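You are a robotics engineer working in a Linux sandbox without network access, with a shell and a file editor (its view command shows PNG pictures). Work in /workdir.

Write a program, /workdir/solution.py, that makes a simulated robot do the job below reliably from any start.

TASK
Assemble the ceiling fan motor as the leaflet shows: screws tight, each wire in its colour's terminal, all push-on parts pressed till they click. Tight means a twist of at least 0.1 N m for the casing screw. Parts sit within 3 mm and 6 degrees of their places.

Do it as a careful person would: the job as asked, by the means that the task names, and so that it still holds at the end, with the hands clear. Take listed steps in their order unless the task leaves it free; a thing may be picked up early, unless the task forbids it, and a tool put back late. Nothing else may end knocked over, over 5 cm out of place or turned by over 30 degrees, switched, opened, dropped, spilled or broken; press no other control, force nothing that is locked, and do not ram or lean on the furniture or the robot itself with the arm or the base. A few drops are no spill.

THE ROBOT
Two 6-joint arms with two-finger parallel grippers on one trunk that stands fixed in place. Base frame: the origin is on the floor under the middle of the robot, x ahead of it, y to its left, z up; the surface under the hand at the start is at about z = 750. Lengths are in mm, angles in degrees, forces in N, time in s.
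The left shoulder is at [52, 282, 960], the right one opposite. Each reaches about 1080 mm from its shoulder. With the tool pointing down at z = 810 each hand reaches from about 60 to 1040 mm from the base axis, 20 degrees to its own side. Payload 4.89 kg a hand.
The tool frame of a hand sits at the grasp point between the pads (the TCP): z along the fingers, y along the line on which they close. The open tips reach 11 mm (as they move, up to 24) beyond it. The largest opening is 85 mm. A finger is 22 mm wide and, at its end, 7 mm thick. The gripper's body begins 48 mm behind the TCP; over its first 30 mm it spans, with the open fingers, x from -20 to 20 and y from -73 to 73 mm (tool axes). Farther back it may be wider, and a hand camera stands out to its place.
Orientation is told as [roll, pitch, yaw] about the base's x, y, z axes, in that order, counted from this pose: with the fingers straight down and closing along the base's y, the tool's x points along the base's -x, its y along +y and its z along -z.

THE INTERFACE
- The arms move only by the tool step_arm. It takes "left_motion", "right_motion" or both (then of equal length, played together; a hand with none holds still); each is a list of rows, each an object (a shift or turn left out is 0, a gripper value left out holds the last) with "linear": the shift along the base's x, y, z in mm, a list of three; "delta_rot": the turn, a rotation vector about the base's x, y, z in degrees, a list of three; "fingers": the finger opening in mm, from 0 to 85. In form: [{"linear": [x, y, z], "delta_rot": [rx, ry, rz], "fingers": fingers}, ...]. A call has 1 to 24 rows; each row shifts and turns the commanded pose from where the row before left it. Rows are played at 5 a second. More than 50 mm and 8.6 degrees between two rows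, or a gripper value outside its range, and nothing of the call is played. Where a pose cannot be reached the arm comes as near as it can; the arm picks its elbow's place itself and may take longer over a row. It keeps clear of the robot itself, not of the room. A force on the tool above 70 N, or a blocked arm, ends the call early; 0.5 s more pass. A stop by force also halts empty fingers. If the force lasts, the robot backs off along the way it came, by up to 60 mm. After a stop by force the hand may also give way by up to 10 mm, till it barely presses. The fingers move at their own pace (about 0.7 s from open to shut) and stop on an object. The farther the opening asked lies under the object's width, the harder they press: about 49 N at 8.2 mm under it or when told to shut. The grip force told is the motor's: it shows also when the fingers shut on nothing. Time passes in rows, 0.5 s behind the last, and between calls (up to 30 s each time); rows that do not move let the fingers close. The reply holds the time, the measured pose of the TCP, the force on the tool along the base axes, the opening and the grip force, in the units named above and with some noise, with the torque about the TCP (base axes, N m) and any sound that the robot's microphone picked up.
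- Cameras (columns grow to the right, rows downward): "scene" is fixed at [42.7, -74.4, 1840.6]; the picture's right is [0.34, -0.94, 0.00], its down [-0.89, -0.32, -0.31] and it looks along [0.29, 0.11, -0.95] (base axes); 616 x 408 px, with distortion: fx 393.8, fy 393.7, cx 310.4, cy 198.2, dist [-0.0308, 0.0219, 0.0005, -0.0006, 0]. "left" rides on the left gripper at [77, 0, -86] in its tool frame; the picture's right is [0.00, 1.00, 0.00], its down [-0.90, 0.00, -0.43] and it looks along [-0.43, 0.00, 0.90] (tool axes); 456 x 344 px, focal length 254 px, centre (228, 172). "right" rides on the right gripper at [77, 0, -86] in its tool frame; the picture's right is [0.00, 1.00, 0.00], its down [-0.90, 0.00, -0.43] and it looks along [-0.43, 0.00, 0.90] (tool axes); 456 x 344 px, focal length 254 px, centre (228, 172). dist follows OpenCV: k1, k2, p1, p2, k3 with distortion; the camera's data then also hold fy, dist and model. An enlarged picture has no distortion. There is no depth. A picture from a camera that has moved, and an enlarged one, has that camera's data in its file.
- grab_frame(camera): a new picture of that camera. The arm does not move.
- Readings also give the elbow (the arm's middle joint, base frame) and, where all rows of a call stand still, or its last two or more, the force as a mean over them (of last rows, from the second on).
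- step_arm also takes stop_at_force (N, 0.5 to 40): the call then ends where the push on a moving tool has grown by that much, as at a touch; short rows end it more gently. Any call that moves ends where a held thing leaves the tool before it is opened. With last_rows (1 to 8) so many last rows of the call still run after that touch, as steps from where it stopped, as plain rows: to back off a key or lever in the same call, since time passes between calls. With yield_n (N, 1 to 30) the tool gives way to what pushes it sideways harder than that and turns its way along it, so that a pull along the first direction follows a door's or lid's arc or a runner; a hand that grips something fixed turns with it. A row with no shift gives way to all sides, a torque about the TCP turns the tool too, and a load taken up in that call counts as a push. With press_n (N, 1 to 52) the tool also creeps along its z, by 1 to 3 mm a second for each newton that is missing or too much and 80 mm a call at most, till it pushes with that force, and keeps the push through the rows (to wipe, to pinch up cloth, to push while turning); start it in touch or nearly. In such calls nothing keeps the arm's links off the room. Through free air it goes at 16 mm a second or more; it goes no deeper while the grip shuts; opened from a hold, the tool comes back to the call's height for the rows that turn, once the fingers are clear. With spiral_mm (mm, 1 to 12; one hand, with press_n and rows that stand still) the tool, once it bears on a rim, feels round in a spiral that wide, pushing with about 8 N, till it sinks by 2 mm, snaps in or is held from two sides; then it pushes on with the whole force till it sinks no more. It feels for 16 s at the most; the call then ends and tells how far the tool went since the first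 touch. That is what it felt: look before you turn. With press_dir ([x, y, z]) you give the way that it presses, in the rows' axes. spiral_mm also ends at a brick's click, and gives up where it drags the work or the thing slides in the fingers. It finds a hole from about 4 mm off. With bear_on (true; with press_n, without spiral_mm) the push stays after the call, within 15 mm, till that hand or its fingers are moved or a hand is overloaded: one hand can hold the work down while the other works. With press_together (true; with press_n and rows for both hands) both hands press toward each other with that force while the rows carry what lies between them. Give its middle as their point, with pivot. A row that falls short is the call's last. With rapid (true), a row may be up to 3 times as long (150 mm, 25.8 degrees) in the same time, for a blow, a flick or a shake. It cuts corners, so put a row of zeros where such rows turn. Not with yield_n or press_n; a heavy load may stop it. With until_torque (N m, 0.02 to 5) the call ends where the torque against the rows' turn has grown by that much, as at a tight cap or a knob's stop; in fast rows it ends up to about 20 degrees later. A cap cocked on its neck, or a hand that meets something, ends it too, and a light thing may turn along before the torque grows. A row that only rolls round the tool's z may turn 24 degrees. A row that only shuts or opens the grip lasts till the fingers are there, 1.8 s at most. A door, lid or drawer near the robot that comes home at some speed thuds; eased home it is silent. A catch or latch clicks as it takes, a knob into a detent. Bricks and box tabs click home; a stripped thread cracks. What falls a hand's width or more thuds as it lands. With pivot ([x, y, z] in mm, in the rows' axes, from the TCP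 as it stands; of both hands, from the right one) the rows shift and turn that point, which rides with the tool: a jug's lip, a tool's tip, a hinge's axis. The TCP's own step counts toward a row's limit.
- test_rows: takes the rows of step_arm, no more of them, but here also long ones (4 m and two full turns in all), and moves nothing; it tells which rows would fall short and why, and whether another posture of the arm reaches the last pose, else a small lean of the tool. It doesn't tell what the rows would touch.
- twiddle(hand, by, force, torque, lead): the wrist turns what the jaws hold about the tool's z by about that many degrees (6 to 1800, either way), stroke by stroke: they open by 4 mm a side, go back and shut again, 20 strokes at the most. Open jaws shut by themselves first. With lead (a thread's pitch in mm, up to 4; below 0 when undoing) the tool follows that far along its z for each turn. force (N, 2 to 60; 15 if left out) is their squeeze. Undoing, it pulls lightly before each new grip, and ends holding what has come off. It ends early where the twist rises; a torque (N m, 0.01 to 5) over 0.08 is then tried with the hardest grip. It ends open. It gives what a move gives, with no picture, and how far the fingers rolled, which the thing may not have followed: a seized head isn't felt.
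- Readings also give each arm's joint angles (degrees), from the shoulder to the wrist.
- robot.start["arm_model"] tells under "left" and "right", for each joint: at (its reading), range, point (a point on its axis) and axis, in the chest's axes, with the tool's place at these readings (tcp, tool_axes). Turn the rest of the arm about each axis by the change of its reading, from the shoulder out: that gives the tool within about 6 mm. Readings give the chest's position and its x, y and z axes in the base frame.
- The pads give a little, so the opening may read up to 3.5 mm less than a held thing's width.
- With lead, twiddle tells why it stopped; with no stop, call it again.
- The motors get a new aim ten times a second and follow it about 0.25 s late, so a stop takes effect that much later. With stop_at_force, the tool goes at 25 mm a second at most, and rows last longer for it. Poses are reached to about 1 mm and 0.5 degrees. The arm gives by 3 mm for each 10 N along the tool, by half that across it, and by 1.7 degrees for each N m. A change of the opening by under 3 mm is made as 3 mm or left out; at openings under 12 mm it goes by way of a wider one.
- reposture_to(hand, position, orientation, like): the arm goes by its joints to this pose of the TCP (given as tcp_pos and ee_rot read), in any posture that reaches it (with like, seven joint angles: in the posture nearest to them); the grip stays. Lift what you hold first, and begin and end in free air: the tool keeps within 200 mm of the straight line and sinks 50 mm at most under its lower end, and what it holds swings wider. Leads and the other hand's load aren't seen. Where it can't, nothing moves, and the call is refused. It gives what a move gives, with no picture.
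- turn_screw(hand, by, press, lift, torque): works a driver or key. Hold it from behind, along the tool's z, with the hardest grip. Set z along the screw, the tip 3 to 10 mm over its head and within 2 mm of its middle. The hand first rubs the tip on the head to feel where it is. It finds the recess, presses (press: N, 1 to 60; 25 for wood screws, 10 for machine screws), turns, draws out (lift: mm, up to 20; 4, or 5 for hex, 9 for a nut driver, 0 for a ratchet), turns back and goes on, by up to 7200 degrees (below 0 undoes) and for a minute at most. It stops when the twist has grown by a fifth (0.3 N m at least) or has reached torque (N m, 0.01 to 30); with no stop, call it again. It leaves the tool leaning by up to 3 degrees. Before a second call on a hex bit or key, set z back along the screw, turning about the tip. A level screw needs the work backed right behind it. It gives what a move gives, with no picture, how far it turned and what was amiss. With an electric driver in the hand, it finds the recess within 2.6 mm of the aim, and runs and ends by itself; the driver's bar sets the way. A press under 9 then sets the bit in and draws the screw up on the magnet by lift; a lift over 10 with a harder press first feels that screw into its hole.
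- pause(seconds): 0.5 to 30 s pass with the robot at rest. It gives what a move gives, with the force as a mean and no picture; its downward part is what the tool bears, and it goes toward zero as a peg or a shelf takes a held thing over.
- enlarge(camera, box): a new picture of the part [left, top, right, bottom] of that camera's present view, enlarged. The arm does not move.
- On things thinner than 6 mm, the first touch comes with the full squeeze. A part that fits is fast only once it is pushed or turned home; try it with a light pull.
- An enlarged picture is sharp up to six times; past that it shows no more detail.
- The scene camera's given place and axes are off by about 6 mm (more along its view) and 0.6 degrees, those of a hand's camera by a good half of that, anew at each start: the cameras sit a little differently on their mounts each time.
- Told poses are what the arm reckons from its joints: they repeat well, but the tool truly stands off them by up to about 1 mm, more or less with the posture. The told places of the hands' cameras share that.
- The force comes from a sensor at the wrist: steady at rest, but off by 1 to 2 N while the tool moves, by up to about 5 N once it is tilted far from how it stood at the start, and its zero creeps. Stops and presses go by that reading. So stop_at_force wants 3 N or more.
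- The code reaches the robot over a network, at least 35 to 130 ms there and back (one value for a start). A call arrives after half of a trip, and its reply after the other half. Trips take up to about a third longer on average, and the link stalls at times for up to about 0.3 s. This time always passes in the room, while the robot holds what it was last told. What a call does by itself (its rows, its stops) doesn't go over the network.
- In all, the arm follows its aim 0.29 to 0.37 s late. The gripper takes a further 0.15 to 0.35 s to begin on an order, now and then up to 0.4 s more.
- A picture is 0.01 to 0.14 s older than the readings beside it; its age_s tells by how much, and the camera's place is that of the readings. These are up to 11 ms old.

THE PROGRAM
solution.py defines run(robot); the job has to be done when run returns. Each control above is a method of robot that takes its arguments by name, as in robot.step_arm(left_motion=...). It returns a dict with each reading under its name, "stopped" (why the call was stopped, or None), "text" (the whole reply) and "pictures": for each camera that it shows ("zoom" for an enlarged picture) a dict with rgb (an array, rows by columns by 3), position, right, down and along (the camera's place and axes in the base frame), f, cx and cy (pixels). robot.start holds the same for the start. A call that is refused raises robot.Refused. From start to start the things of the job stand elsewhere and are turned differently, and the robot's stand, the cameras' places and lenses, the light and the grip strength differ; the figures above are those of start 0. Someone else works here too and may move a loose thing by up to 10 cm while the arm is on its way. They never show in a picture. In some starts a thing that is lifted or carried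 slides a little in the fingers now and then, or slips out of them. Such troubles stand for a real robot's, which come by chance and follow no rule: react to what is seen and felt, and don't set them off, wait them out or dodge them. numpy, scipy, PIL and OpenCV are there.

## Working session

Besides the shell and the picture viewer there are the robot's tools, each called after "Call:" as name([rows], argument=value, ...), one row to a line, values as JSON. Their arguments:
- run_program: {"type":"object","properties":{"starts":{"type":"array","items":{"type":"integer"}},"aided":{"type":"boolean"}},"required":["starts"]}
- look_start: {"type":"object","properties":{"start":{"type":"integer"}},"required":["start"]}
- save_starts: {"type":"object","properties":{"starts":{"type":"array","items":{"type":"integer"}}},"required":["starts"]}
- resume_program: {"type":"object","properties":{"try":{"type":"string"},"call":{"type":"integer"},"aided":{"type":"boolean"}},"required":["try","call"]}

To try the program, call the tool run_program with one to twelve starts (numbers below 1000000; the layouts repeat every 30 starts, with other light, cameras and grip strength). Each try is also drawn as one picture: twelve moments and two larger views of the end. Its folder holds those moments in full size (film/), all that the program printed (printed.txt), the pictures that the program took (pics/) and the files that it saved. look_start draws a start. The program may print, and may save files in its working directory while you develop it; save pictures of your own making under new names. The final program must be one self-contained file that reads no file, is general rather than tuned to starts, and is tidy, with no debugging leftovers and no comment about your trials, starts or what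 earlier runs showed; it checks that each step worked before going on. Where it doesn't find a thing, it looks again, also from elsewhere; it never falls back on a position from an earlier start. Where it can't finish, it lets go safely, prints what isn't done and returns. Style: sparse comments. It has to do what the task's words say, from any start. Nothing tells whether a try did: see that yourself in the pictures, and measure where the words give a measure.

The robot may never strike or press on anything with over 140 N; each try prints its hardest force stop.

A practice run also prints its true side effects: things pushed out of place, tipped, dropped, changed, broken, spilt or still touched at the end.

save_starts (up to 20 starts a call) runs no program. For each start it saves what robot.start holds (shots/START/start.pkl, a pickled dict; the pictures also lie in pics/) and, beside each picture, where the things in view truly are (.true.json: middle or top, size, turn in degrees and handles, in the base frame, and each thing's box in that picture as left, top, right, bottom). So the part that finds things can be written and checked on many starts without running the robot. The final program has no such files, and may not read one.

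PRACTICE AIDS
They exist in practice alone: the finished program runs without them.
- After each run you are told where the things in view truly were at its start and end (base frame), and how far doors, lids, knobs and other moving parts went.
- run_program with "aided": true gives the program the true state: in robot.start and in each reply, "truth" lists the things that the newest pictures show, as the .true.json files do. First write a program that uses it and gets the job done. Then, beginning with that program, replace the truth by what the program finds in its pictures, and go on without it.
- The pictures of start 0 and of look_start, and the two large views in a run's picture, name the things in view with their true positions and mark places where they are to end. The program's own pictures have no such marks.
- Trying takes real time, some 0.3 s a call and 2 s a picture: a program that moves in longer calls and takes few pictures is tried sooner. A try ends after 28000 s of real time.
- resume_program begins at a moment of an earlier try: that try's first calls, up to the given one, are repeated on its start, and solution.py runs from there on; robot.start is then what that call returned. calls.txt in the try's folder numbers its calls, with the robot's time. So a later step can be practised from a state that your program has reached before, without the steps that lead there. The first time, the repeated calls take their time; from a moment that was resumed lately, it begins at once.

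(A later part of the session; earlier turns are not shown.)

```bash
        self.park(watcher)
        self.check_load(arm)
        held = arm.load.pose
        seen, score = crossing(BIT, Pose(held.point(0, 0, -DRIVER.foot), held.axes), views, 18)
        note("bit", held.point(0, 0, -DRIVER.foot), seen, score, views=views, part=BIT, pose=Pose(seen, held.axes))
        if score < 0.3:
            raise Miss("the driver's tip is not seen")
        arm.load.pose = Pose(seen - DRIVER.foot * unit(seen), turn_onto(held.axis, -seen) @ held.axes)

    def sight_head(self, arm, head):
        """The middle of a screw's top, as the hand with the driver sees it from two sides."""
        tip, views = arm.load.pose.point(0, 0, -DRIVER.foot), []
        for yaw in sorted((-75, 75), key=lambda yaw: abs(yaw - arm.yaw)):
            self.travel(arm, Pose(head + 35 * UP - tool(yaw) @ tip, tool(yaw)), rest=2)
            views.append(arm.close_up(head, 40))
        pose, share = pin_down(SCREW_HEAD, Pose(head), views, 5, 0.3)
        note("head", head, pose, share, views=views, part=SCREW_HEAD)
        if share < 0.3:
            raise Miss("a screw's head is not seen")
        return pose.at

    def drive(self, angle):
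        arm = self.hold_upright(DRIVER)
        self.sight_bit(arm)
        self.heads[angle] = head = self.sight_head(arm, self.heads[angle])
        tip = arm.load.pose.point(0, 0, -DRIVER.foot)
        self.go(arm, Pose(head + 35 * UP - tool() @ tip, tool()), Pose(head + 7 * UP - tool() @ tip, tool()), pace=15, rest=1)
        for _ in range(6):
            miss = head + 6 * UP - arm.pose.point(*tip)
            if flat(miss) > 0.6 or abs(miss[2]) > 2:
                arm.shift(miss, rest=1)
        note("aimed", head + 6 * UP - arm.pose.point(*tip), views=[arm.close_up(head, 40)])
        stop = None
        for _ in range(6):
            stop = stop or self.link.call("turn_screw", hand=arm.side, by=3600, press=10, lift=4, torque=SCREW_TORQUE)["stopped"]
        note("driven", stop, arm.pose.point(*tip))
        self.go(arm, arm.pose.shifted(25 * UP), pace=8)
        self.heads[angle] = head = self.sight_head(arm, head - 4 * UP)
        if not re.search("twist|torque", stop or "") or head[2] > self.casing.at[2] + TIGHT_HEAD_HEIGHT + 2.5:
            raise Miss("a screw does not tighten")

    def return_driver(self):
        home = self.found_at[DRIVER]
        arm = self.hand_back(self.hold_upright(DRIVER))
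        self.look_in_hand(arm)
        hand = home @ arm.load.pose.inverse()
        if not self.can_do(arm, hand):
            raise Trouble(f"the {arm.side} arm cannot put the screwdriver back")
        self.set_down(arm, hand)
        _, driver = self.find(DRIVER)
        if flat(driver.pose.at - home.at) > 30 or abs(wrap(bearing(driver.pose.axis) - bearing(home.axis))) > 18:
            self.doubt(driver)
            raise Trouble("the screwdriver rolled away")

    def square_holder(self):
        """Turns the holder, and with it the shaft, until it stands as the leaflet shows."""
        for _ in range(4):
            twist = wrap(self.casing.yaw - self.find_holder().yaw)
            if abs(twist) < 2:
                return
            holder, arm = self.fitted[HOLDER], min(self.arms, key=lambda arm: arm.pose.at[2])
            grasp = min(upright_grasps(holder), key=lambda grasp: grasp.opening + abs(swing_and_yaw(grasp.hand.axes)[1] + twist / 2))
            self.grasp(arm, holder, grasp)
            arm.move(Pose(arm.pose.at, turn_z(twist) @ arm.pose.axes), rest=2)
            arm.grip(grasp.opening)
            holder.pose = self.on_axis(HOLDER_HEIGHT, holder.pose.at)
            self.go(arm, arm.pose.shifted(80 * UP), pace=15)
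        raise Trouble("the terminal holder does not stay in its turn")

    def steps(self):
        """The leaflet's steps in their order, each as its name, a method and the method's arguments."""
        def fit(locate, part, *measures, **manner):
            return part.name, self.fit, Fitting(part, *measures, **manner), locate

        firm = (15, 28, 38)
        return [
            ("finding the parts", self.persist, self.settle_in),
            fit(self.over_seat, RED_BEARING, 4.0, 5.0, short=2, thumb=0),
            fit(self.over_seat, ROTOR, 21.7, 4.5, yaws=(30, -90, 150), look={}),
            fit(self.over_seat, STATOR, 18.3, 4.5, look={}),
            fit(self.over_shaft, SPACER, 31.3, 20, short=14, look={"aslant": True}),
            fit(self.over_rim, UPPER_CASING, 20.5, 3.5, look={}),
            fit(self.over_shaft, BLUE_BEARING, 63.6, 5.5, short=2, thumb=22),
            *[fit(self.over_hole(angle), SCREW, 23.0, 4.5, yaws=yaws, short=1, look={"yaws": (wrap(angle + 90, 180),)})
              for angle, yaws in SCREW_YAWS.items()],
            *[("tightening a screw", self.persist, self.drive, angle) for angle in SCREW_YAWS],
            ("putting the screwdriver back", self.persist, self.return_driver),
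            fit(self.over_shaft, COLLAR, 73.5, 2.0),
            fit(self.over_shaft, HOLDER, HOLDER_HEIGHT, 15, yaws=(0,), push=firm, thumb=22),
            ("turning the holder", self.persist, self.square_holder),
            fit(self.over_holder(CUP_AT), CAPACITOR, 98.0, 10, yaws=(-90, 90), push=firm, thumb=0),
            *[fit(self.over_holder(TERMINAL_AT[colour]), wire, 107.7, 5.0, yaws=(0,), push=firm) for colour, wire in WIRES.items()],
            fit(self.over_shaft, CAP, 119.0, 10, yaws=(90, -90), push=(10,), thumb=0),
            ("turning the holder", self.persist, self.square_holder),
        ]

    def withdraw(self):
        """Leaves the hands empty and clear of the bench."""
        try:
            self.persist(self.empty_hands, tries=3)
        except Stuck as reason:
            print(f"A hand could not put down what it holds: {reason}.")
        for arm in self.arms:
            arm.move(*self.aloft(arm), Pose([430, 360 * arm.sign, 1440], tool()))
EOF
python3 - <<'EOF'
def sub(f, *pairs):
    s=open(f'/workdir/dev/{f}.py').read()
    for a,b in zip(pairs[::2],pairs[1::2]):
        assert s.count(a)==1,(f,a,s.count(a))
        s=s.replace(a,b)
    open(f'/workdir/dev/{f}.py','w').write(s)
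sub('bench','''        standing = [(self.board.point(*top), radius) for top, radius in fixtures]
        return standing + [piece for thing in self.things if thing is not but for piece in outline(thing.part, thing.pose)]
''','''        loose = [piece for thing in self.things if thing is not but for piece in outline(thing.part, thing.pose)]
        return self.standing(fixtures) + loose
''','''    def cylinders(self''','''    def standing(self, fixtures):
        return [(self.board.point(*top), radius) for top, radius in fixtures]

    def cylinders(self''')
sub('arm','''        count = int(np.ceil(abs(degrees) / 23))
        self.play([{"delta_rot": [0.0, 0.0, degrees / count]}] * count + [{}] * 2)''','''        count = int(np.ceil(abs(degrees) / 23))
        self.play([{"delta_rot": [0.0, 0.0, degrees / count]} for _ in range(count)] + [{}] * 2)''')
sub('dbg',"def note(*a, views=(), part=None, pose=None):\n","def note(*a, views=(), part=None, pose=None, trace=False):\n    if trace: import traceback; LOG.write(traceback.format_exc())\n",
"'screw hole': 'lower'}","'screw hole': 'lower', 'screw head': 'casing screw', 'bit': 'driver', 'casing rim': 'lower', 'bearing seat': 'lower'}",
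"if not l.startswith(('left_', ","if not l.startswith(('head pan', 'left_', ",
"""T{r[h+'_ft_torque']} op{r[h+'_opening']} \"""","""{'T' + str(r[h+'_ft_torque']) if name == 'turn_screw' else ''} op{r[h+'_opening']} g{r[h+'_gripper_force']:.0f} \"""",
"F{r[h+'_force']} {","F{r[h+'_force']}{")
open('/workdir/dev/sub.py','w').write('''def sub(f, *pairs):
    s=open(f'/workdir/dev/{f}.py').read()
    for a,b in zip(pairs[::2],pairs[1::2]):
        assert s.count(a)==1,(f,a,s.count(a))
        s=s.replace(a,b)
    open(f'/workdir/dev/{f}.py','w').write(s)
''')
EOF
cat > dev/x6.py <<'EOF'


def run(robot):
    import traceback
    key = next((k for k in STATES if robot.start['t'] > 1 and abs(STATES[k][2] - robot.start['t']) < 1.5), None)
    j, first = (restore(robot, STATES[key]), STATES[key][3]) if key else (Fitter(Spy(robot)), 0)
    try:
        for i, (name, step, *arguments) in list(enumerate(j.steps()))[first:]:
            if i in SKIP.get(which(robot) if not key else key, ()): continue
            note('STEP', i, name); step(*arguments); checkpoint(j, i + 1)
        note('DONE')
    except Exception as e:
        note('FAILED', repr(e), trace=not isinstance(e, Stuck)); print('FAILED', i, name, repr(e))
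        for arm in j.arms: note('view', views=[arm.picture()])
    j.withdraw()
SKIP = {s: range(7, 14) for s in (0, 2, 4, 6, 8)}
EOF
python3 - <<'EOF'
exec(open('/workdir/dev/sub.py').read())
sub('dbg',"repr((SPY.n, plain(job)))); note('CHECKPOINT', tag)","repr((SPY.n, plain(job), SPY.t, tag)))")
EOF
python3 dev/build.py x6.py && python3 -m pyflakes solution.py 2>/dev/null | head
cat > dev/t10.py <<'EOF'
exec(open('/workdir/dev/d17.py').read())
import time
D=[shot(f'/workdir/runs/021_start3/d{n:04d}.pkl') for n in (457,459,463)]
vs=[d['views'][0] for d in D]; held=D[0]['pose']; t=time.process_time()
p,s=crossing(BIT,Pose(held.point(0,0,-102),held.axes),vs,18); print(held.point(0,0,-102),p,s,time.process_time()-t)
ims=[draw(v,BIT.shape,Pose(p,held.axes)) for v in vs]
for n,g in ((455,(651.5,-40.5,806.3)),(486,(520.7,-115.9,806.3)),(471,(520.7,35,806.3))):
    v=shot(f'/workdir/runs/020_start3/d{n:04d}.pkl')['views'][0]
    f,sc=search(SCREW_HEAD,Pose(g),v,5,0.35); f2,sh=fit_pose(SCREW_HEAD.shape,f,[v],(2,2,.1,.3,.3,.01),SCREW_HEAD.reaches(2,1.2,.7,.5)); print(fmt((f,sc,f2,sh))); ims.append(draw(v,SCREW_HEAD.shape,f2))
sheet(ims,3)
EOF
python3 dev/t10.py
```

```text
[ -0.52   0.35 178.66] [ -0.43  -3.85 179.77] 0.5699409246444702 0.04822015200000007
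(<651.9,-40.9,806.3 t0.0 b0 y0.0> 0.76 <651.7,-40.7,806.3 t0.0 b-7 y0.0> 0.69)
(<520.0,-116.6,806.3 t0.0 b0 y0.0> 0.77 <520.3,-116.5,806.3 t0.1 b-136 y0.0> 0.71)
(<518.6,35.0,806.3 t0.0 b0 y0.0> 0.51 <518.8,34.9,806.3 t0.0 b-168 y0.0> 0.63)
```

View /workdir/m.png

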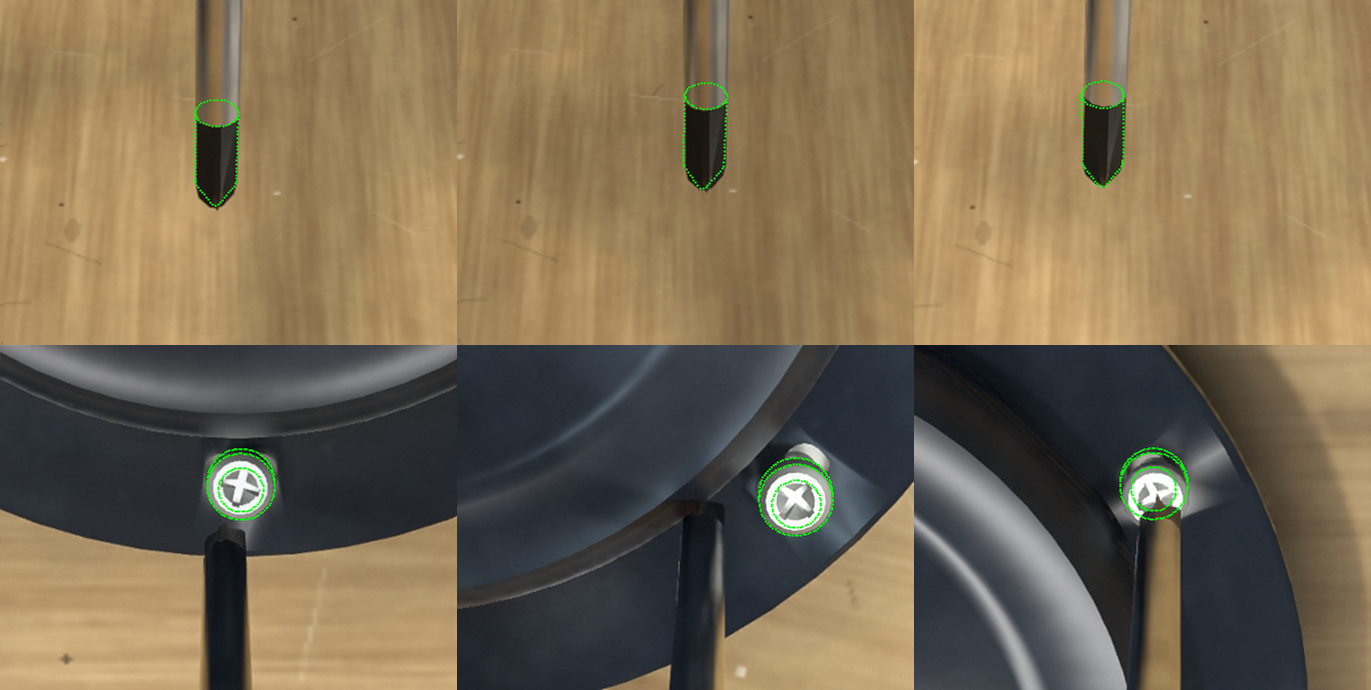

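```bash
cd /workdir && ls && ls dev && wc -l dev/*.py && cat dev/build.py && cat dev/x6.py && cat dev/dbg.py
```

```text
dev
dev_v1
m.png
m2.png
mont.py
pics
runs
shots
solution.py
start0
zm.py
arm.py
bench.py
build.py
core.py
d17.py
data.py
dbg.py
e1.py
e2.py
e3.py
e4.py
e5.py
e6.py
e7.py
geo.py
job.py
lib0.py
ll.sh
parts.py
setup.py
sub.py
t1.py
t10.py
t2.py
t3.py
t4.py
t5.py
t6.py
t7.py
t8.py
t9.py
util.py
vv.py
work.py
x1.py
x2.py
x3.py
x4.py
x5.py
x6.py
   160 dev/arm.py
   191 dev/bench.py
    14 dev/build.py
   379 dev/core.py
    47 dev/d17.py
     9 dev/data.py
    81 dev/dbg.py
    15 dev/e1.py
    33 dev/e2.py
    53 dev/e3.py
    12 dev/e4.py
    77 dev/e5.py
     8 dev/e6.py
    36 dev/e7.py
    80 dev/geo.py
   361 dev/job.py
    35 dev/lib0.py
   212 dev/parts.py
    48 dev/setup.py
     6 dev/sub.py
    26 dev/t1.py
    10 dev/t10.py
    31 dev/t2.py
     9 dev/t3.py
    20 dev/t4.py
    18 dev/t5.py
    19 dev/t6.py
    23 dev/t7.py
    23 dev/t8.py
    18 dev/t9.py
    30 dev/util.py
    10 dev/vv.py
   325 dev/work.py
    45 dev/x1.py
    53 dev/x2.py
    40 dev/x3.py
    30 dev/x4.py
    24 dev/x5.py
    16 dev/x6.py
  2627 total
import sys,glob
# build.py test.py [RUN_START:CALL ...]  -> solution.py
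src=''.join(open(f'/workdir/dev/{f}.py').read() for f in ('core','parts','arm','setup','bench','work','job','dbg'))
src+='\nSTATES={}\n'
for a in sys.argv[2:]:
    run,call=a.split(':'); r,s=run.split('_')
    src+=f"STATES[{a!r}]={open(f'/workdir/runs/{int(r):03d}_start{s}/state{int(call):04d}.txt').read()}\n"
import pickle
src+='STARTS='+repr({s:pickle.load(open(f'/workdir/shots/{s}/start.pkl','rb'))['left_tcp_pos'] for s in range(10)})+'''
def which(robot): return min(STARTS,key=lambda s:np.linalg.norm(np.subtract(STARTS[s],robot.start['left_tcp_pos'])))
'''
src+=open('/workdir/dev/'+sys.argv[1]).read()
compile(src,'solution.py','exec')
open('/workdir/solution.py','w').write(src)


def run(robot):
    import traceback
    key = next((k for k in STATES if robot.start['t'] > 1 and abs(STATES[k][2] - robot.start['t']) < 1.5), None)
    j, first = (restore(robot, STATES[key]), STATES[key][3]) if key else (Fitter(Spy(robot)), 0)
    try:
        for i, (name, step, *arguments) in list(enumerate(j.steps()))[first:]:
            if i in SKIP.get(which(robot) if not key else key, ()): continue
            note('STEP', i, name); step(*arguments); checkpoint(j, i + 1)
        note('DONE')
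    except Exception as e:
        note('FAILED', repr(e), trace=not isinstance(e, Stuck)); print('FAILED', i, name, repr(e))
        for arm in j.arms: note('view', views=[arm.picture()])
    j.withdraw()
SKIP = {s: range(7, 14) for s in (0, 2, 4, 6, 8)}


import pickle, time, base64, zlib
LOG = open('log.txt', 'w', buffering=1)
SPY = None
def fmt(x):
    if isinstance(x, Pose): return f"<{x.at[0]:.1f},{x.at[1]:.1f},{x.at[2]:.1f} t{x.tilt:.1f} b{bearing(x.axis):.0f} y{x.yaw:.1f}>"
    if isinstance(x, np.ndarray): return '[' + ','.join(f'{v:.1f}' for v in x.ravel()) + ']'
    if isinstance(x, (float, np.floating)): return f'{x:.2f}'
    if isinstance(x, (list, tuple)): return '(' + ' '.join(fmt(v) for v in x) + ')'
    return str(x)
def note(*a, views=(), part=None, pose=None, trace=False):
    if trace: import traceback; LOG.write(traceback.format_exc())
    LOG.write(f'#{SPY.n} t{SPY.t:.0f} ' + ' '.join(fmt(x) for x in a) + '\n')
    pose = pose or next((x for x in a[::-1] if isinstance(x, Pose)), None)
    ims = []
    for v in views:
        im = np.clip(v.rgb, 0, 255).astype(np.uint8).copy()
        if part is not None and pose is not None:
            for u, w in v.project(pose.edges(part.shape(pose.local(v.eye)))[:, :3]):
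                x, y = int(round(u)), int(round(w))
                if 0 <= x < im.shape[1] - 1 and 0 <= y < im.shape[0] - 1: im[y:y + 2, x:x + 2] = (0, 255, 0)
        cv2.putText(im, f'{SPY.n} {a[0]}', (3, 14), 0, 0.5, (255, 255, 0), 1)
        ims.append(im)
    for i, im in enumerate(ims): cv2.imwrite(f'v{SPY.n:04d}_{i}.jpg', im[..., ::-1])
    if views:
        pickle.dump(dict(what=a[0], part=part and part.name, pose=pose and (pose.at, pose.axes), truth=SPY.truth, views=[dict(rgb=cv2.imencode('.png', v.rgb.astype(np.uint8))[1], eye=v.eye, axes=v.axes, f=v.f, centre=v.centre) for v in views]), open(f'd{SPY.n:04d}.pkl', 'wb'))
        key = part and {'red bearing': 'red-sealed', 'blue bearing': 'blue-sealed', 'upper casing': 'upper', 'screw': 'casing screw', 'rubber cap': 'shaft cap', 'shaft': 'stator', 'screw hole': 'lower', 'screw head': 'casing screw', 'bit': 'driver', 'casing rim': 'lower', 'bearing seat': 'lower'}.get(part.name, part.name)
        for t in SPY.truth:
            if key and key in t['name']: LOG.write(f"   truth {t['name']} {t['centre']} z{t['foot_top_z']} tilt {t['tilt']} yaw {t['yaw']}\n".replace(', ', ',').replace('.0', ''))
class Spy:
    def __init__(s, robot, n=0):
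        global SPY
        SPY = s; s.robot = robot; s.start = robot.start; s.Refused = robot.Refused; s.truth = []; s.n = n; s.t = 0
    def __getattr__(s, name):
        def f(**k):
            r = getattr(s.robot, name)(**k); s.n += 1; s.t = r.get('t', s.t)
            if r.get('pictures'): s.truth = r.get('truth', [])
            if name == 'test_rows':
                if 'short' in r['text']: LOG.write(f"  {s.n} test {list(k)[0][0]} {r['text'][:150]}\n")
            elif name not in ('enlarge', 'grab_frame'):
                h = k.get('hand') or ('left' if 'left_motion' in k else 'right')
                rows = k.get(h + '_motion', [])
                extra = [l[:400] for l in r['text'].split('\n') if not l.startswith(('head pan', 'left_', 'right_', 'left joints', 'right joints', 'chest', 't:'))]
                opts = ' '.join(f'{a}={b}' for a, b in k.items() if 'motion' not in a and a != 'hand')
                fin = ''.join(f" f={q['fingers']:.0f}" for q in rows if 'fingers' in q)
                LOG.write(f"  {s.n} {h[0].upper()}{len(rows) or name} {opts}{fin} p{r[h+'_tcp_pos']} r{r[h+'_ee_rot']} F{r[h+'_force']}{'T' + str(r[h+'_ft_torque']) if name == 'turn_screw' else ''} op{r[h+'_opening']} g{r[h+'_gripper_force']:.0f} ".replace(', ', ',') + ' '.join('TOUCH' if 'changed by as much' in e else e for e in extra) + '\n')
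            return r
        return f
class _P(pickle.Pickler):
    def persistent_id(s, o):
        if isinstance(o, Part): return 'P' + o.name
        if isinstance(o, Link): return 'L'
    def reducer_override(s, o):
        return NotImplemented
def plain(o):
    if isinstance(o, Part): return ('Part', o.name)
    if isinstance(o, Link): return ('Link',)
    if isinstance(o, np.ndarray): return ('arr', o.tolist())
    if isinstance(o, (np.floating, np.integer, np.bool_)): return o.item()
    if isinstance(o, dict): return ('dict', [(plain(k), plain(v)) for k, v in o.items()])
    if isinstance(o, (list, tuple)): return ('list', [plain(v) for v in o])
    if hasattr(o, '__dict__'):
        if id(o) in SEEN: return ('ref', SEEN[id(o)])
        SEEN[id(o)] = len(SEEN)
        return ('obj', type(o).__name__, SEEN[id(o)], plain(vars(o)))
    return o
def unplain(o, link):
    if not isinstance(o, tuple): return o
    if o[0] == 'Part': return next(p for p in PARTS + [SHAFT_TOP, LOWER_CASING, SCREW_HOLE] if p.name == o[1])
    if o[0] == 'Link': return link
    if o[0] == 'arr': return np.array(o[1], float)
    if o[0] == 'dict': return {unplain(k, link): unplain(v, link) for k, v in o[1]}
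    if o[0] == 'list': return [unplain(v, link) for v in o[1]]
    if o[0] == 'ref': return SEEN[o[1]]
    x = SEEN[o[2]] = object.__new__(globals()[o[1]]); x.__dict__.update(unplain(o[3], link)); return x
SEEN = {}
def checkpoint(job, tag):
    SEEN.clear(); open(f'state{SPY.n:04d}.txt', 'w').write(repr((SPY.n, plain(job), SPY.t, tag)))
def restore(robot, state):
    SEEN.clear(); return unplain(state[1], Link(Spy(robot, state[0])))
```

```bash
cd /workdir && cat dev/job.py
```

```text
@dataclass
class Fitting:
    """How a part goes in. Heights are those of its origin."""

    part: Part
    height: float  # of its place over the bearing seat
    snug: float  # if it bears higher than this over its place, it stands on a rim
    yaws: tuple = (0, 30, -30, 60, -60, 90, -90)  # of the tool, the best first
    short: float = 0.0  # how far over its place it is let go
    push: tuple = ()  # the forces tried in the grip until it clicks
    thumb: float = None  # the opening with which the finger tips press it home, if they do
    look: dict = None  # how it is viewed in its place, if it does not click


SHAFT_HEIGHT, HOLE_HEIGHT, HOLDER_HEIGHT = 115.8, 19.0, 91.3
LOOSE_HEAD_HEIGHT, TIGHT_HEAD_HEIGHT = 33.3, 25.5
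SCREW_YAWS = {0: (165, -165, 150, -150), 120: (-60, -45, -75), 240: (60, 45, 75)}
SCREW_TORQUE = 0.22


class Fitter(Worker):
    """Puts the motor together."""

    def __init__(self, robot):
        super().__init__(robot)
        self.fitted, self.heads, self.shaft = {}, {}, None

    def persist(self, step, *arguments, tries=6):
        """Repeats the step until it works; what is held is put down in between, unless the grip is still good."""
        held_on, put_down = 0, False
        for left in reversed(range(tries)):
            try:
                if put_down:
                    self.empty_hands()
                return step(*arguments)
            except (Trouble, self.link.robot.Refused, ValueError, cv2.error) as trouble:
                note("TROUBLE", repr(trouble), trace=not isinstance(trouble, Trouble))
                if not left:
                    raise Stuck(str(trouble)) from None
                held_on = held_on + 1 if isinstance(trouble, Miss) else 0
                put_down = held_on % 3 == 0

    def empty_hands(self):
        for arm in self.arms:
            self.check_load(arm)
            if arm.load:
                upright_driver = arm.load.part is DRIVER and arm.load.pose.axis[2] < -0.7
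                self.lay_down(self.hand_back(arm) if upright_driver else arm)

    def on_axis(self, height, over=None):
        x, y, _ = self.casing.at if over is None else over
        return Pose([x, y, self.casing.at[2] + height], turn_z(self.casing.yaw))

    def views_of(self, thing, **options):
        lower = min(self.arms, key=lambda arm: arm.pose.at[2])
        arm, views = self.two_views(thing.middle, 2.1 * thing.part.extent + 28, lower, **options)
        if not arm:
            raise Miss(f"no hand gets a view of the {thing.part.name}")
        return views

    def measure(self, part, guess, yaws=(0, 45, -45), aslant=False, sure=0.45):
        """The part's pose near the guess, from other sides if it is not seen clearly; None if it is not there."""
        fits = []
        for first in range(len(yaws)):
            views = self.views_of(Thing(part, guess), yaws=yaws[first:] + yaws[:first], aslant=aslant)
            fits.append(pin_down(part, guess, views))
            note("measure", part.name, guess, *fits[-1], views=views, part=part)
            if fits[-1][1] > sure:
                break
        pose, share = max(fits, key=lambda fit: fit[1])
        return pose if share > 0.7 * sure else None

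    def locate(self, part, guess, **options):
        pose = self.measure(part, guess, **options)
        if pose is None or abs(pose.at[2] - guess.at[2]) > 3.5:
            raise Miss(f"the {part.name} is not where it should be")
        return pose

    def over_seat(self, height):
        part, level = (RED_BEARING, 4) if RED_BEARING in self.fitted else (SEAT, 0)
        return self.on_axis(height, self.locate(part, self.on_axis(level)).at)

    def over_shaft(self, height):
        self.shaft = self.locate(SHAFT_TOP, self.on_axis(SHAFT_HEIGHT, self.shaft)).at
        return self.on_axis(height, self.shaft)

    def over_rim(self, height):
        rim_pose = self.locate(CASING_RIM, self.on_axis(0))
        self.casing = Pose([*rim_pose.at[:2], self.casing.at[2]], turn_z(rim_pose.yaw))
        return self.over_shaft(height)

    def over_hole(self, angle):
        def place(height):
            guess = self.on_axis(HOLE_HEIGHT, self.casing.at + BOLT_CIRCLE * heading(self.casing.yaw + angle))
            hole = self.locate(SCREW_HOLE, guess, yaws=self.tangents(angle)).at
            self.heads[angle] = self.on_axis(LOOSE_HEAD_HEIGHT, hole).at
            return self.on_axis(height, hole)

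        return place

    def tangents(self, angle):
        yaw = wrap(self.casing.yaw + angle + 90, 180)
        return yaw, yaw + 20, yaw - 20

    def over_holder(self, at):
        return lambda height: self.on_axis(height, self.find_holder().point(*at))

    def find_holder(self):
        """The holder turns freely with the shaft, so it is looked for in all its turns."""
        holder = self.fitted[HOLDER]
        for yaws in ((0, 30, -30), (90, 60, -60), (-90, -60, 60)):
            views = self.views_of(holder, yaws=yaws)
            found, _ = search(HOLDER, holder.pose, views[0], 2, 0.7, turns=np.arange(-180, 180, 2.0))
            pose, share = fit_pose(HOLDER.shape, found, views, (1, 1, 0.3, 0.05, 0.05, 2), HOLDER.reaches(1.2, 0.7, 0.5))
            note("measure", "holder", pose, share, views=views, part=HOLDER)
            if share > 0.33:
                holder.pose = Pose(self.on_axis(HOLDER_HEIGHT, pose.at).at, turn_z(pose.yaw))
                return holder.pose
        raise Miss("the terminal holder is not seen clearly")

    @staticmethod
    def hand_for(arm, place, yaw):
        """The tool pose, turned about that far, that brings the held thing to the place."""
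        held, period = arm.load.pose, arm.load.part.period
        if period:
            yaw += wrap(place.yaw - Pose(held.at, tool(yaw) @ held.axes).yaw, period)
        axes = turn_onto(tool(yaw) @ held.axis, place.axis) @ tool(yaw)
        return Pose(place.at - axes @ held.at, axes)

    def hover(self, arm, place, yaws):
        """Brings the held thing over its place, in line with it; returns the tool pose that has it there."""
        self.park(self.other(arm))
        if arm.load.part is ROTOR:  # it is held by one wall, and the fingers must pass between the screw bosses
            yaws = np.sign(arm.load.pose.at[1]) * np.array(yaws)
        yaw = next((yaw for yaw in place.yaw + np.array(yaws) if self.can_do(arm, self.hand_for(arm, place, yaw))), None)
        if yaw is None:
            raise Trouble(f"the {arm.side} arm cannot bring the {arm.load.part.name} to its place")
        self.travel(arm, self.hand_for(arm, place, yaw), margin=8, rest=1)
        self.look_in_hand(arm)
        hand = self.hand_for(arm, place, yaw)
        over = hand.shifted(max(arm.carried.at[2] - place.at[2], arm.pose.at[2] - hand.at[2]) * UP)
        arm.settle(over)
        return hand

    def insert(self, arm, fitting, place):
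        """Guides the held thing down to its place, feeling for the way if it stands on a rim."""
        def height():
            return arm.carried.at[2] - place.at[2]

        hand = self.hover(arm, place, fitting.yaws)
        end = fitting.short - 1 if fitting.short else -3
        felt = arm.touch(hand.shifted(end * UP), 8)
        note("insert", felt, height(), hand.at)
        for _ in range(2):
            self.check_load(arm)
            before = height()
            if before > fitting.snug:
                arm.press(12, 3, spiral_mm=4)
                arm.press(2)
                if before - 1.5 > height() > max(end, 0) + 2:
                    arm.touch(arm.pose.shifted((end - height()) * UP), 8)
                note("spiral", height())
                if height() > before - 1.5:
                    break
        self.check_load(arm)
        if height() > fitting.snug:
            self.go(arm, arm.pose.shifted(15 * UP), pace=6)
            raise Miss(f"the {fitting.part.name} does not go in")

    def push(self, arm, forces):
        clicks = self.link.clicks
        for force in forces:
            if self.link.clicks == clicks:
                arm.press(force)
        arm.press(2)

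    def put(self, fitting, locate):
        """Fetches the part and lets it go in its place; returns the arm, the thing, and whether it is known to be home."""
        place = locate(fitting.height)
        arm = self.hold_upright(fitting.part)
        clicks = self.link.clicks
        self.insert(arm, fitting, place)
        if fitting.push and self.link.clicks == clicks:
            self.push(arm, fitting.push)
        self.check_load(arm)
        height = arm.carried.at[2] - place.at[2]
        note("let go", height, self.link.clicks - clicks)
        thing = self.release(arm)
        thing.pose = place
        return arm, thing, self.link.clicks > clicks or (fitting.thumb is None and height < 2)

    def thumb(self, arm, thing, opening):
        """Presses on the thing with the finger tips; tells whether it clicked or sits as low as its place."""
        hand = Pose(thing.pose.point(0, 0, thing.part.top + tip_reach(opening)), tool(arm.yaw))
        over = hand.shifted(max(18, arm.pose.at[2] - hand.at[2]) * UP)
        self.go(arm, over)
        arm.grip(opening)
        clicks = self.link.clicks
        arm.touch(hand.shifted(-3 * UP))
        before = arm.pose.at[2] - hand.at[2]
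        self.push(arm, (15, 28, 40, 50))
        height = arm.pose.at[2] - hand.at[2]
        note("thumb", self.link.clicks - clicks, before, height)
        self.go(arm, over)
        thing.pose = thing.pose.shifted((self.link.clicks == clicks) * max(height, 0) * UP)
        return self.link.clicks > clicks or height < 0.8

    def sits_well(self, thing, options):
        place, part = thing.pose, thing.part
        pose = self.measure(round_shaft(part) if options.get("aslant") else part, place, **options)
        if pose is None:
            return False
        thing.pose = pose
        high = pose.at[2] - place.at[2] + part.radius * np.sin(np.radians(pose.tilt))
        twist = wrap(pose.yaw - place.yaw, part.period) if part.period else 0
        return flat(pose.at - place.at) < 3.2 and -5 < high < 2.4 and abs(twist) < 1.5

    def take_again(self, arm, thing, hand):
        """Lifts a badly seated thing out as it was put in; if it is gone, it is left to be looked for."""
        self.park(self.other(arm))
        grasp = min(upright_grasps(thing), key=lambda grasp: flat(grasp.hand.at - hand.at) + grasp.opening
                    + np.linalg.norm(rotvec(grasp.hand.axes @ hand.axes.T)))
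        try:
            self.pick(arm, thing, grasp)
        except Trouble:
            self.forget(thing)

    def fit(self, fitting, locate):
        for _ in range(3):
            arm, thing, home = self.persist(self.put, fitting, locate)
            hand = arm.pose
            if fitting.look is not None:
                home = self.persist(self.sits_well, thing, fitting.look)
            elif fitting.thumb is not None and not home:
                home = self.persist(self.thumb, arm, thing, fitting.thumb)
            if home:
                self.fitted[fitting.part] = thing
                return
            note("NOT HOME", thing.pose)
            self.persist(self.take_again, arm, thing, hand)
        raise Stuck(f"the {fitting.part.name} does not sit in its place")

    def sight_bit(self, arm):
        """The free hand's camera finds the driver's tip in the tool, from the side and with the tool in three turns."""
        watcher, views = self.other(arm), []
        tip = self.on_axis(150).point(70, 0, 0)
        self.park(watcher)
        self.travel(arm, Pose(tip - tool() @ arm.load.pose.point(0, 0, -DRIVER.foot), tool()))
        back = Pose(tip + [-30, 330 * watcher.sign, 150], tool())
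        side_on = Pose(tip + [0, 170 * watcher.sign, 60], turn([-60 * watcher.sign, 0, 0]) @ tool(90 * watcher.sign))
        self.go(watcher, back, side_on, fingers=85, rest=1)
        for degrees in (0, 110, -220):
            arm.roll(degrees)
            views.append(watcher.close_up(arm.carried.point(0, 0, -DRIVER.foot), 70).rebase(arm.pose))
        self.go(watcher, back)
        self.park(watcher)
        self.check_load(arm)
        held = arm.load.pose
        seen, score = crossing(BIT, Pose(held.point(0, 0, -DRIVER.foot), held.axes), views, 18)
        note("bit", held.point(0, 0, -DRIVER.foot), seen, score, views=views, part=BIT, pose=Pose(seen, held.axes))
        if score < 0.3:
            raise Miss("the driver's tip is not seen")
        arm.load.pose = Pose(seen - DRIVER.foot * unit(seen), turn_onto(held.axis, -seen) @ held.axes)

    def sight_head(self, arm, head):
        """The middle of a screw's top, as the hand with the driver sees it from two sides."""
        tip, views = arm.load.pose.point(0, 0, -DRIVER.foot), []
        for yaw in sorted((-75, 75), key=lambda yaw: abs(yaw - arm.yaw)):
            self.travel(arm, Pose(head + 35 * UP - tool(yaw) @ tip, tool(yaw)), rest=2)
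            views.append(arm.close_up(head, 40))
        pose, share = pin_down(SCREW_HEAD, Pose(head), views, 5, 0.3)
        note("head", head, pose, share, views=views, part=SCREW_HEAD)
        if share < 0.3:
            raise Miss("a screw's head is not seen")
        return pose.at

    def drive(self, angle):
        arm = self.hold_upright(DRIVER)
        self.sight_bit(arm)
        self.heads[angle] = head = self.sight_head(arm, self.heads[angle])
        tip = arm.load.pose.point(0, 0, -DRIVER.foot)
        self.go(arm, Pose(head + 35 * UP - tool() @ tip, tool()), Pose(head + 7 * UP - tool() @ tip, tool()), pace=15, rest=1)
        for _ in range(6):
            miss = head + 6 * UP - arm.pose.point(*tip)
            if flat(miss) > 0.6 or abs(miss[2]) > 2:
                arm.shift(miss, rest=1)
        note("aimed", head + 6 * UP - arm.pose.point(*tip), views=[arm.close_up(head, 40)])
        stop = None
        for _ in range(6):
            stop = stop or self.link.call("turn_screw", hand=arm.side, by=3600, press=10, lift=4, torque=SCREW_TORQUE)["stopped"]
        note("driven", stop, arm.pose.point(*tip))
        self.go(arm, arm.pose.shifted(25 * UP), pace=8)
        self.heads[angle] = head = self.sight_head(arm, head - 4 * UP)
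        if not re.search("twist|torque", stop or "") or head[2] > self.casing.at[2] + TIGHT_HEAD_HEIGHT + 2.5:
            raise Miss("a screw does not tighten")

    def return_driver(self):
        home = self.found_at[DRIVER]
        arm = self.hand_back(self.hold_upright(DRIVER))
        self.look_in_hand(arm)
        hand = home @ arm.load.pose.inverse()
        if not self.can_do(arm, hand):
            raise Trouble(f"the {arm.side} arm cannot put the screwdriver back")
        self.set_down(arm, hand)
        _, driver = self.find(DRIVER)
        if flat(driver.pose.at - home.at) > 30 or abs(wrap(bearing(driver.pose.axis) - bearing(home.axis))) > 18:
            self.doubt(driver)
            raise Trouble("the screwdriver rolled away")

    def square_holder(self):
        """Turns the holder, and with it the shaft, until it stands as the leaflet shows."""
        for _ in range(4):
            twist = wrap(self.casing.yaw - self.find_holder().yaw)
            if abs(twist) < 2:
                return
            holder, arm = self.fitted[HOLDER], min(self.arms, key=lambda arm: arm.pose.at[2])
            grasp = min(upright_grasps(holder), key=lambda grasp: grasp.opening + abs(swing_and_yaw(grasp.hand.axes)[1] + twist / 2))
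            self.grasp(arm, holder, grasp)
            arm.move(Pose(arm.pose.at, turn_z(twist) @ arm.pose.axes), rest=2)
            arm.grip(grasp.opening)
            holder.pose = self.on_axis(HOLDER_HEIGHT, holder.pose.at)
            self.go(arm, arm.pose.shifted(80 * UP), pace=15)
        raise Trouble("the terminal holder does not stay in its turn")

    def steps(self):
        """The leaflet's steps in their order, each as its name, a method and the method's arguments."""
        def fit(locate, part, *measures, **manner):
            return part.name, self.fit, Fitting(part, *measures, **manner), locate

        firm = (15, 28, 38)
        return [
            ("finding the parts", self.persist, self.settle_in),
            fit(self.over_seat, RED_BEARING, 4.0, 5.0, short=2, thumb=0),
            fit(self.over_seat, ROTOR, 21.7, 4.5, yaws=(30, -90, 150), look={}),
            fit(self.over_seat, STATOR, 18.3, 4.5, look={}),
            fit(self.over_shaft, SPACER, 31.3, 20, short=14, look={"aslant": True}),
            fit(self.over_rim, UPPER_CASING, 20.5, 3.5, look={}),
            fit(self.over_shaft, BLUE_BEARING, 63.6, 5.5, short=2, thumb=22),
            *[fit(self.over_hole(angle), SCREW, 23.0, 4.5, yaws=yaws, short=1, look={"yaws": (wrap(angle + 90, 180),)})
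              for angle, yaws in SCREW_YAWS.items()],
            *[("tightening a screw", self.persist, self.drive, angle) for angle in SCREW_YAWS],
            ("putting the screwdriver back", self.persist, self.return_driver),
            fit(self.over_shaft, COLLAR, 73.5, 2.0),
            fit(self.over_shaft, HOLDER, HOLDER_HEIGHT, 15, yaws=(0,), push=firm, thumb=22),
            ("turning the holder", self.persist, self.square_holder),
            fit(self.over_holder(CUP_AT), CAPACITOR, 98.0, 10, yaws=(-90, 90), push=firm, thumb=0),
            *[fit(self.over_holder(TERMINAL_AT[colour]), wire, 107.7, 5.0, yaws=(0,), push=firm) for colour, wire in WIRES.items()],
            fit(self.over_shaft, CAP, 119.0, 10, yaws=(90, -90), push=(10,), thumb=0),
            ("turning the holder", self.persist, self.square_holder),
        ]

    def withdraw(self):
        """Leaves the hands empty and clear of the bench."""
        try:
            self.persist(self.empty_hands, tries=3)
        except Stuck as reason:
            print(f"A hand could not put down what it holds: {reason}.")
        for arm in self.arms:
            arm.move(*self.aloft(arm), Pose([430, 360 * arm.sign, 1440], tool()))
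```

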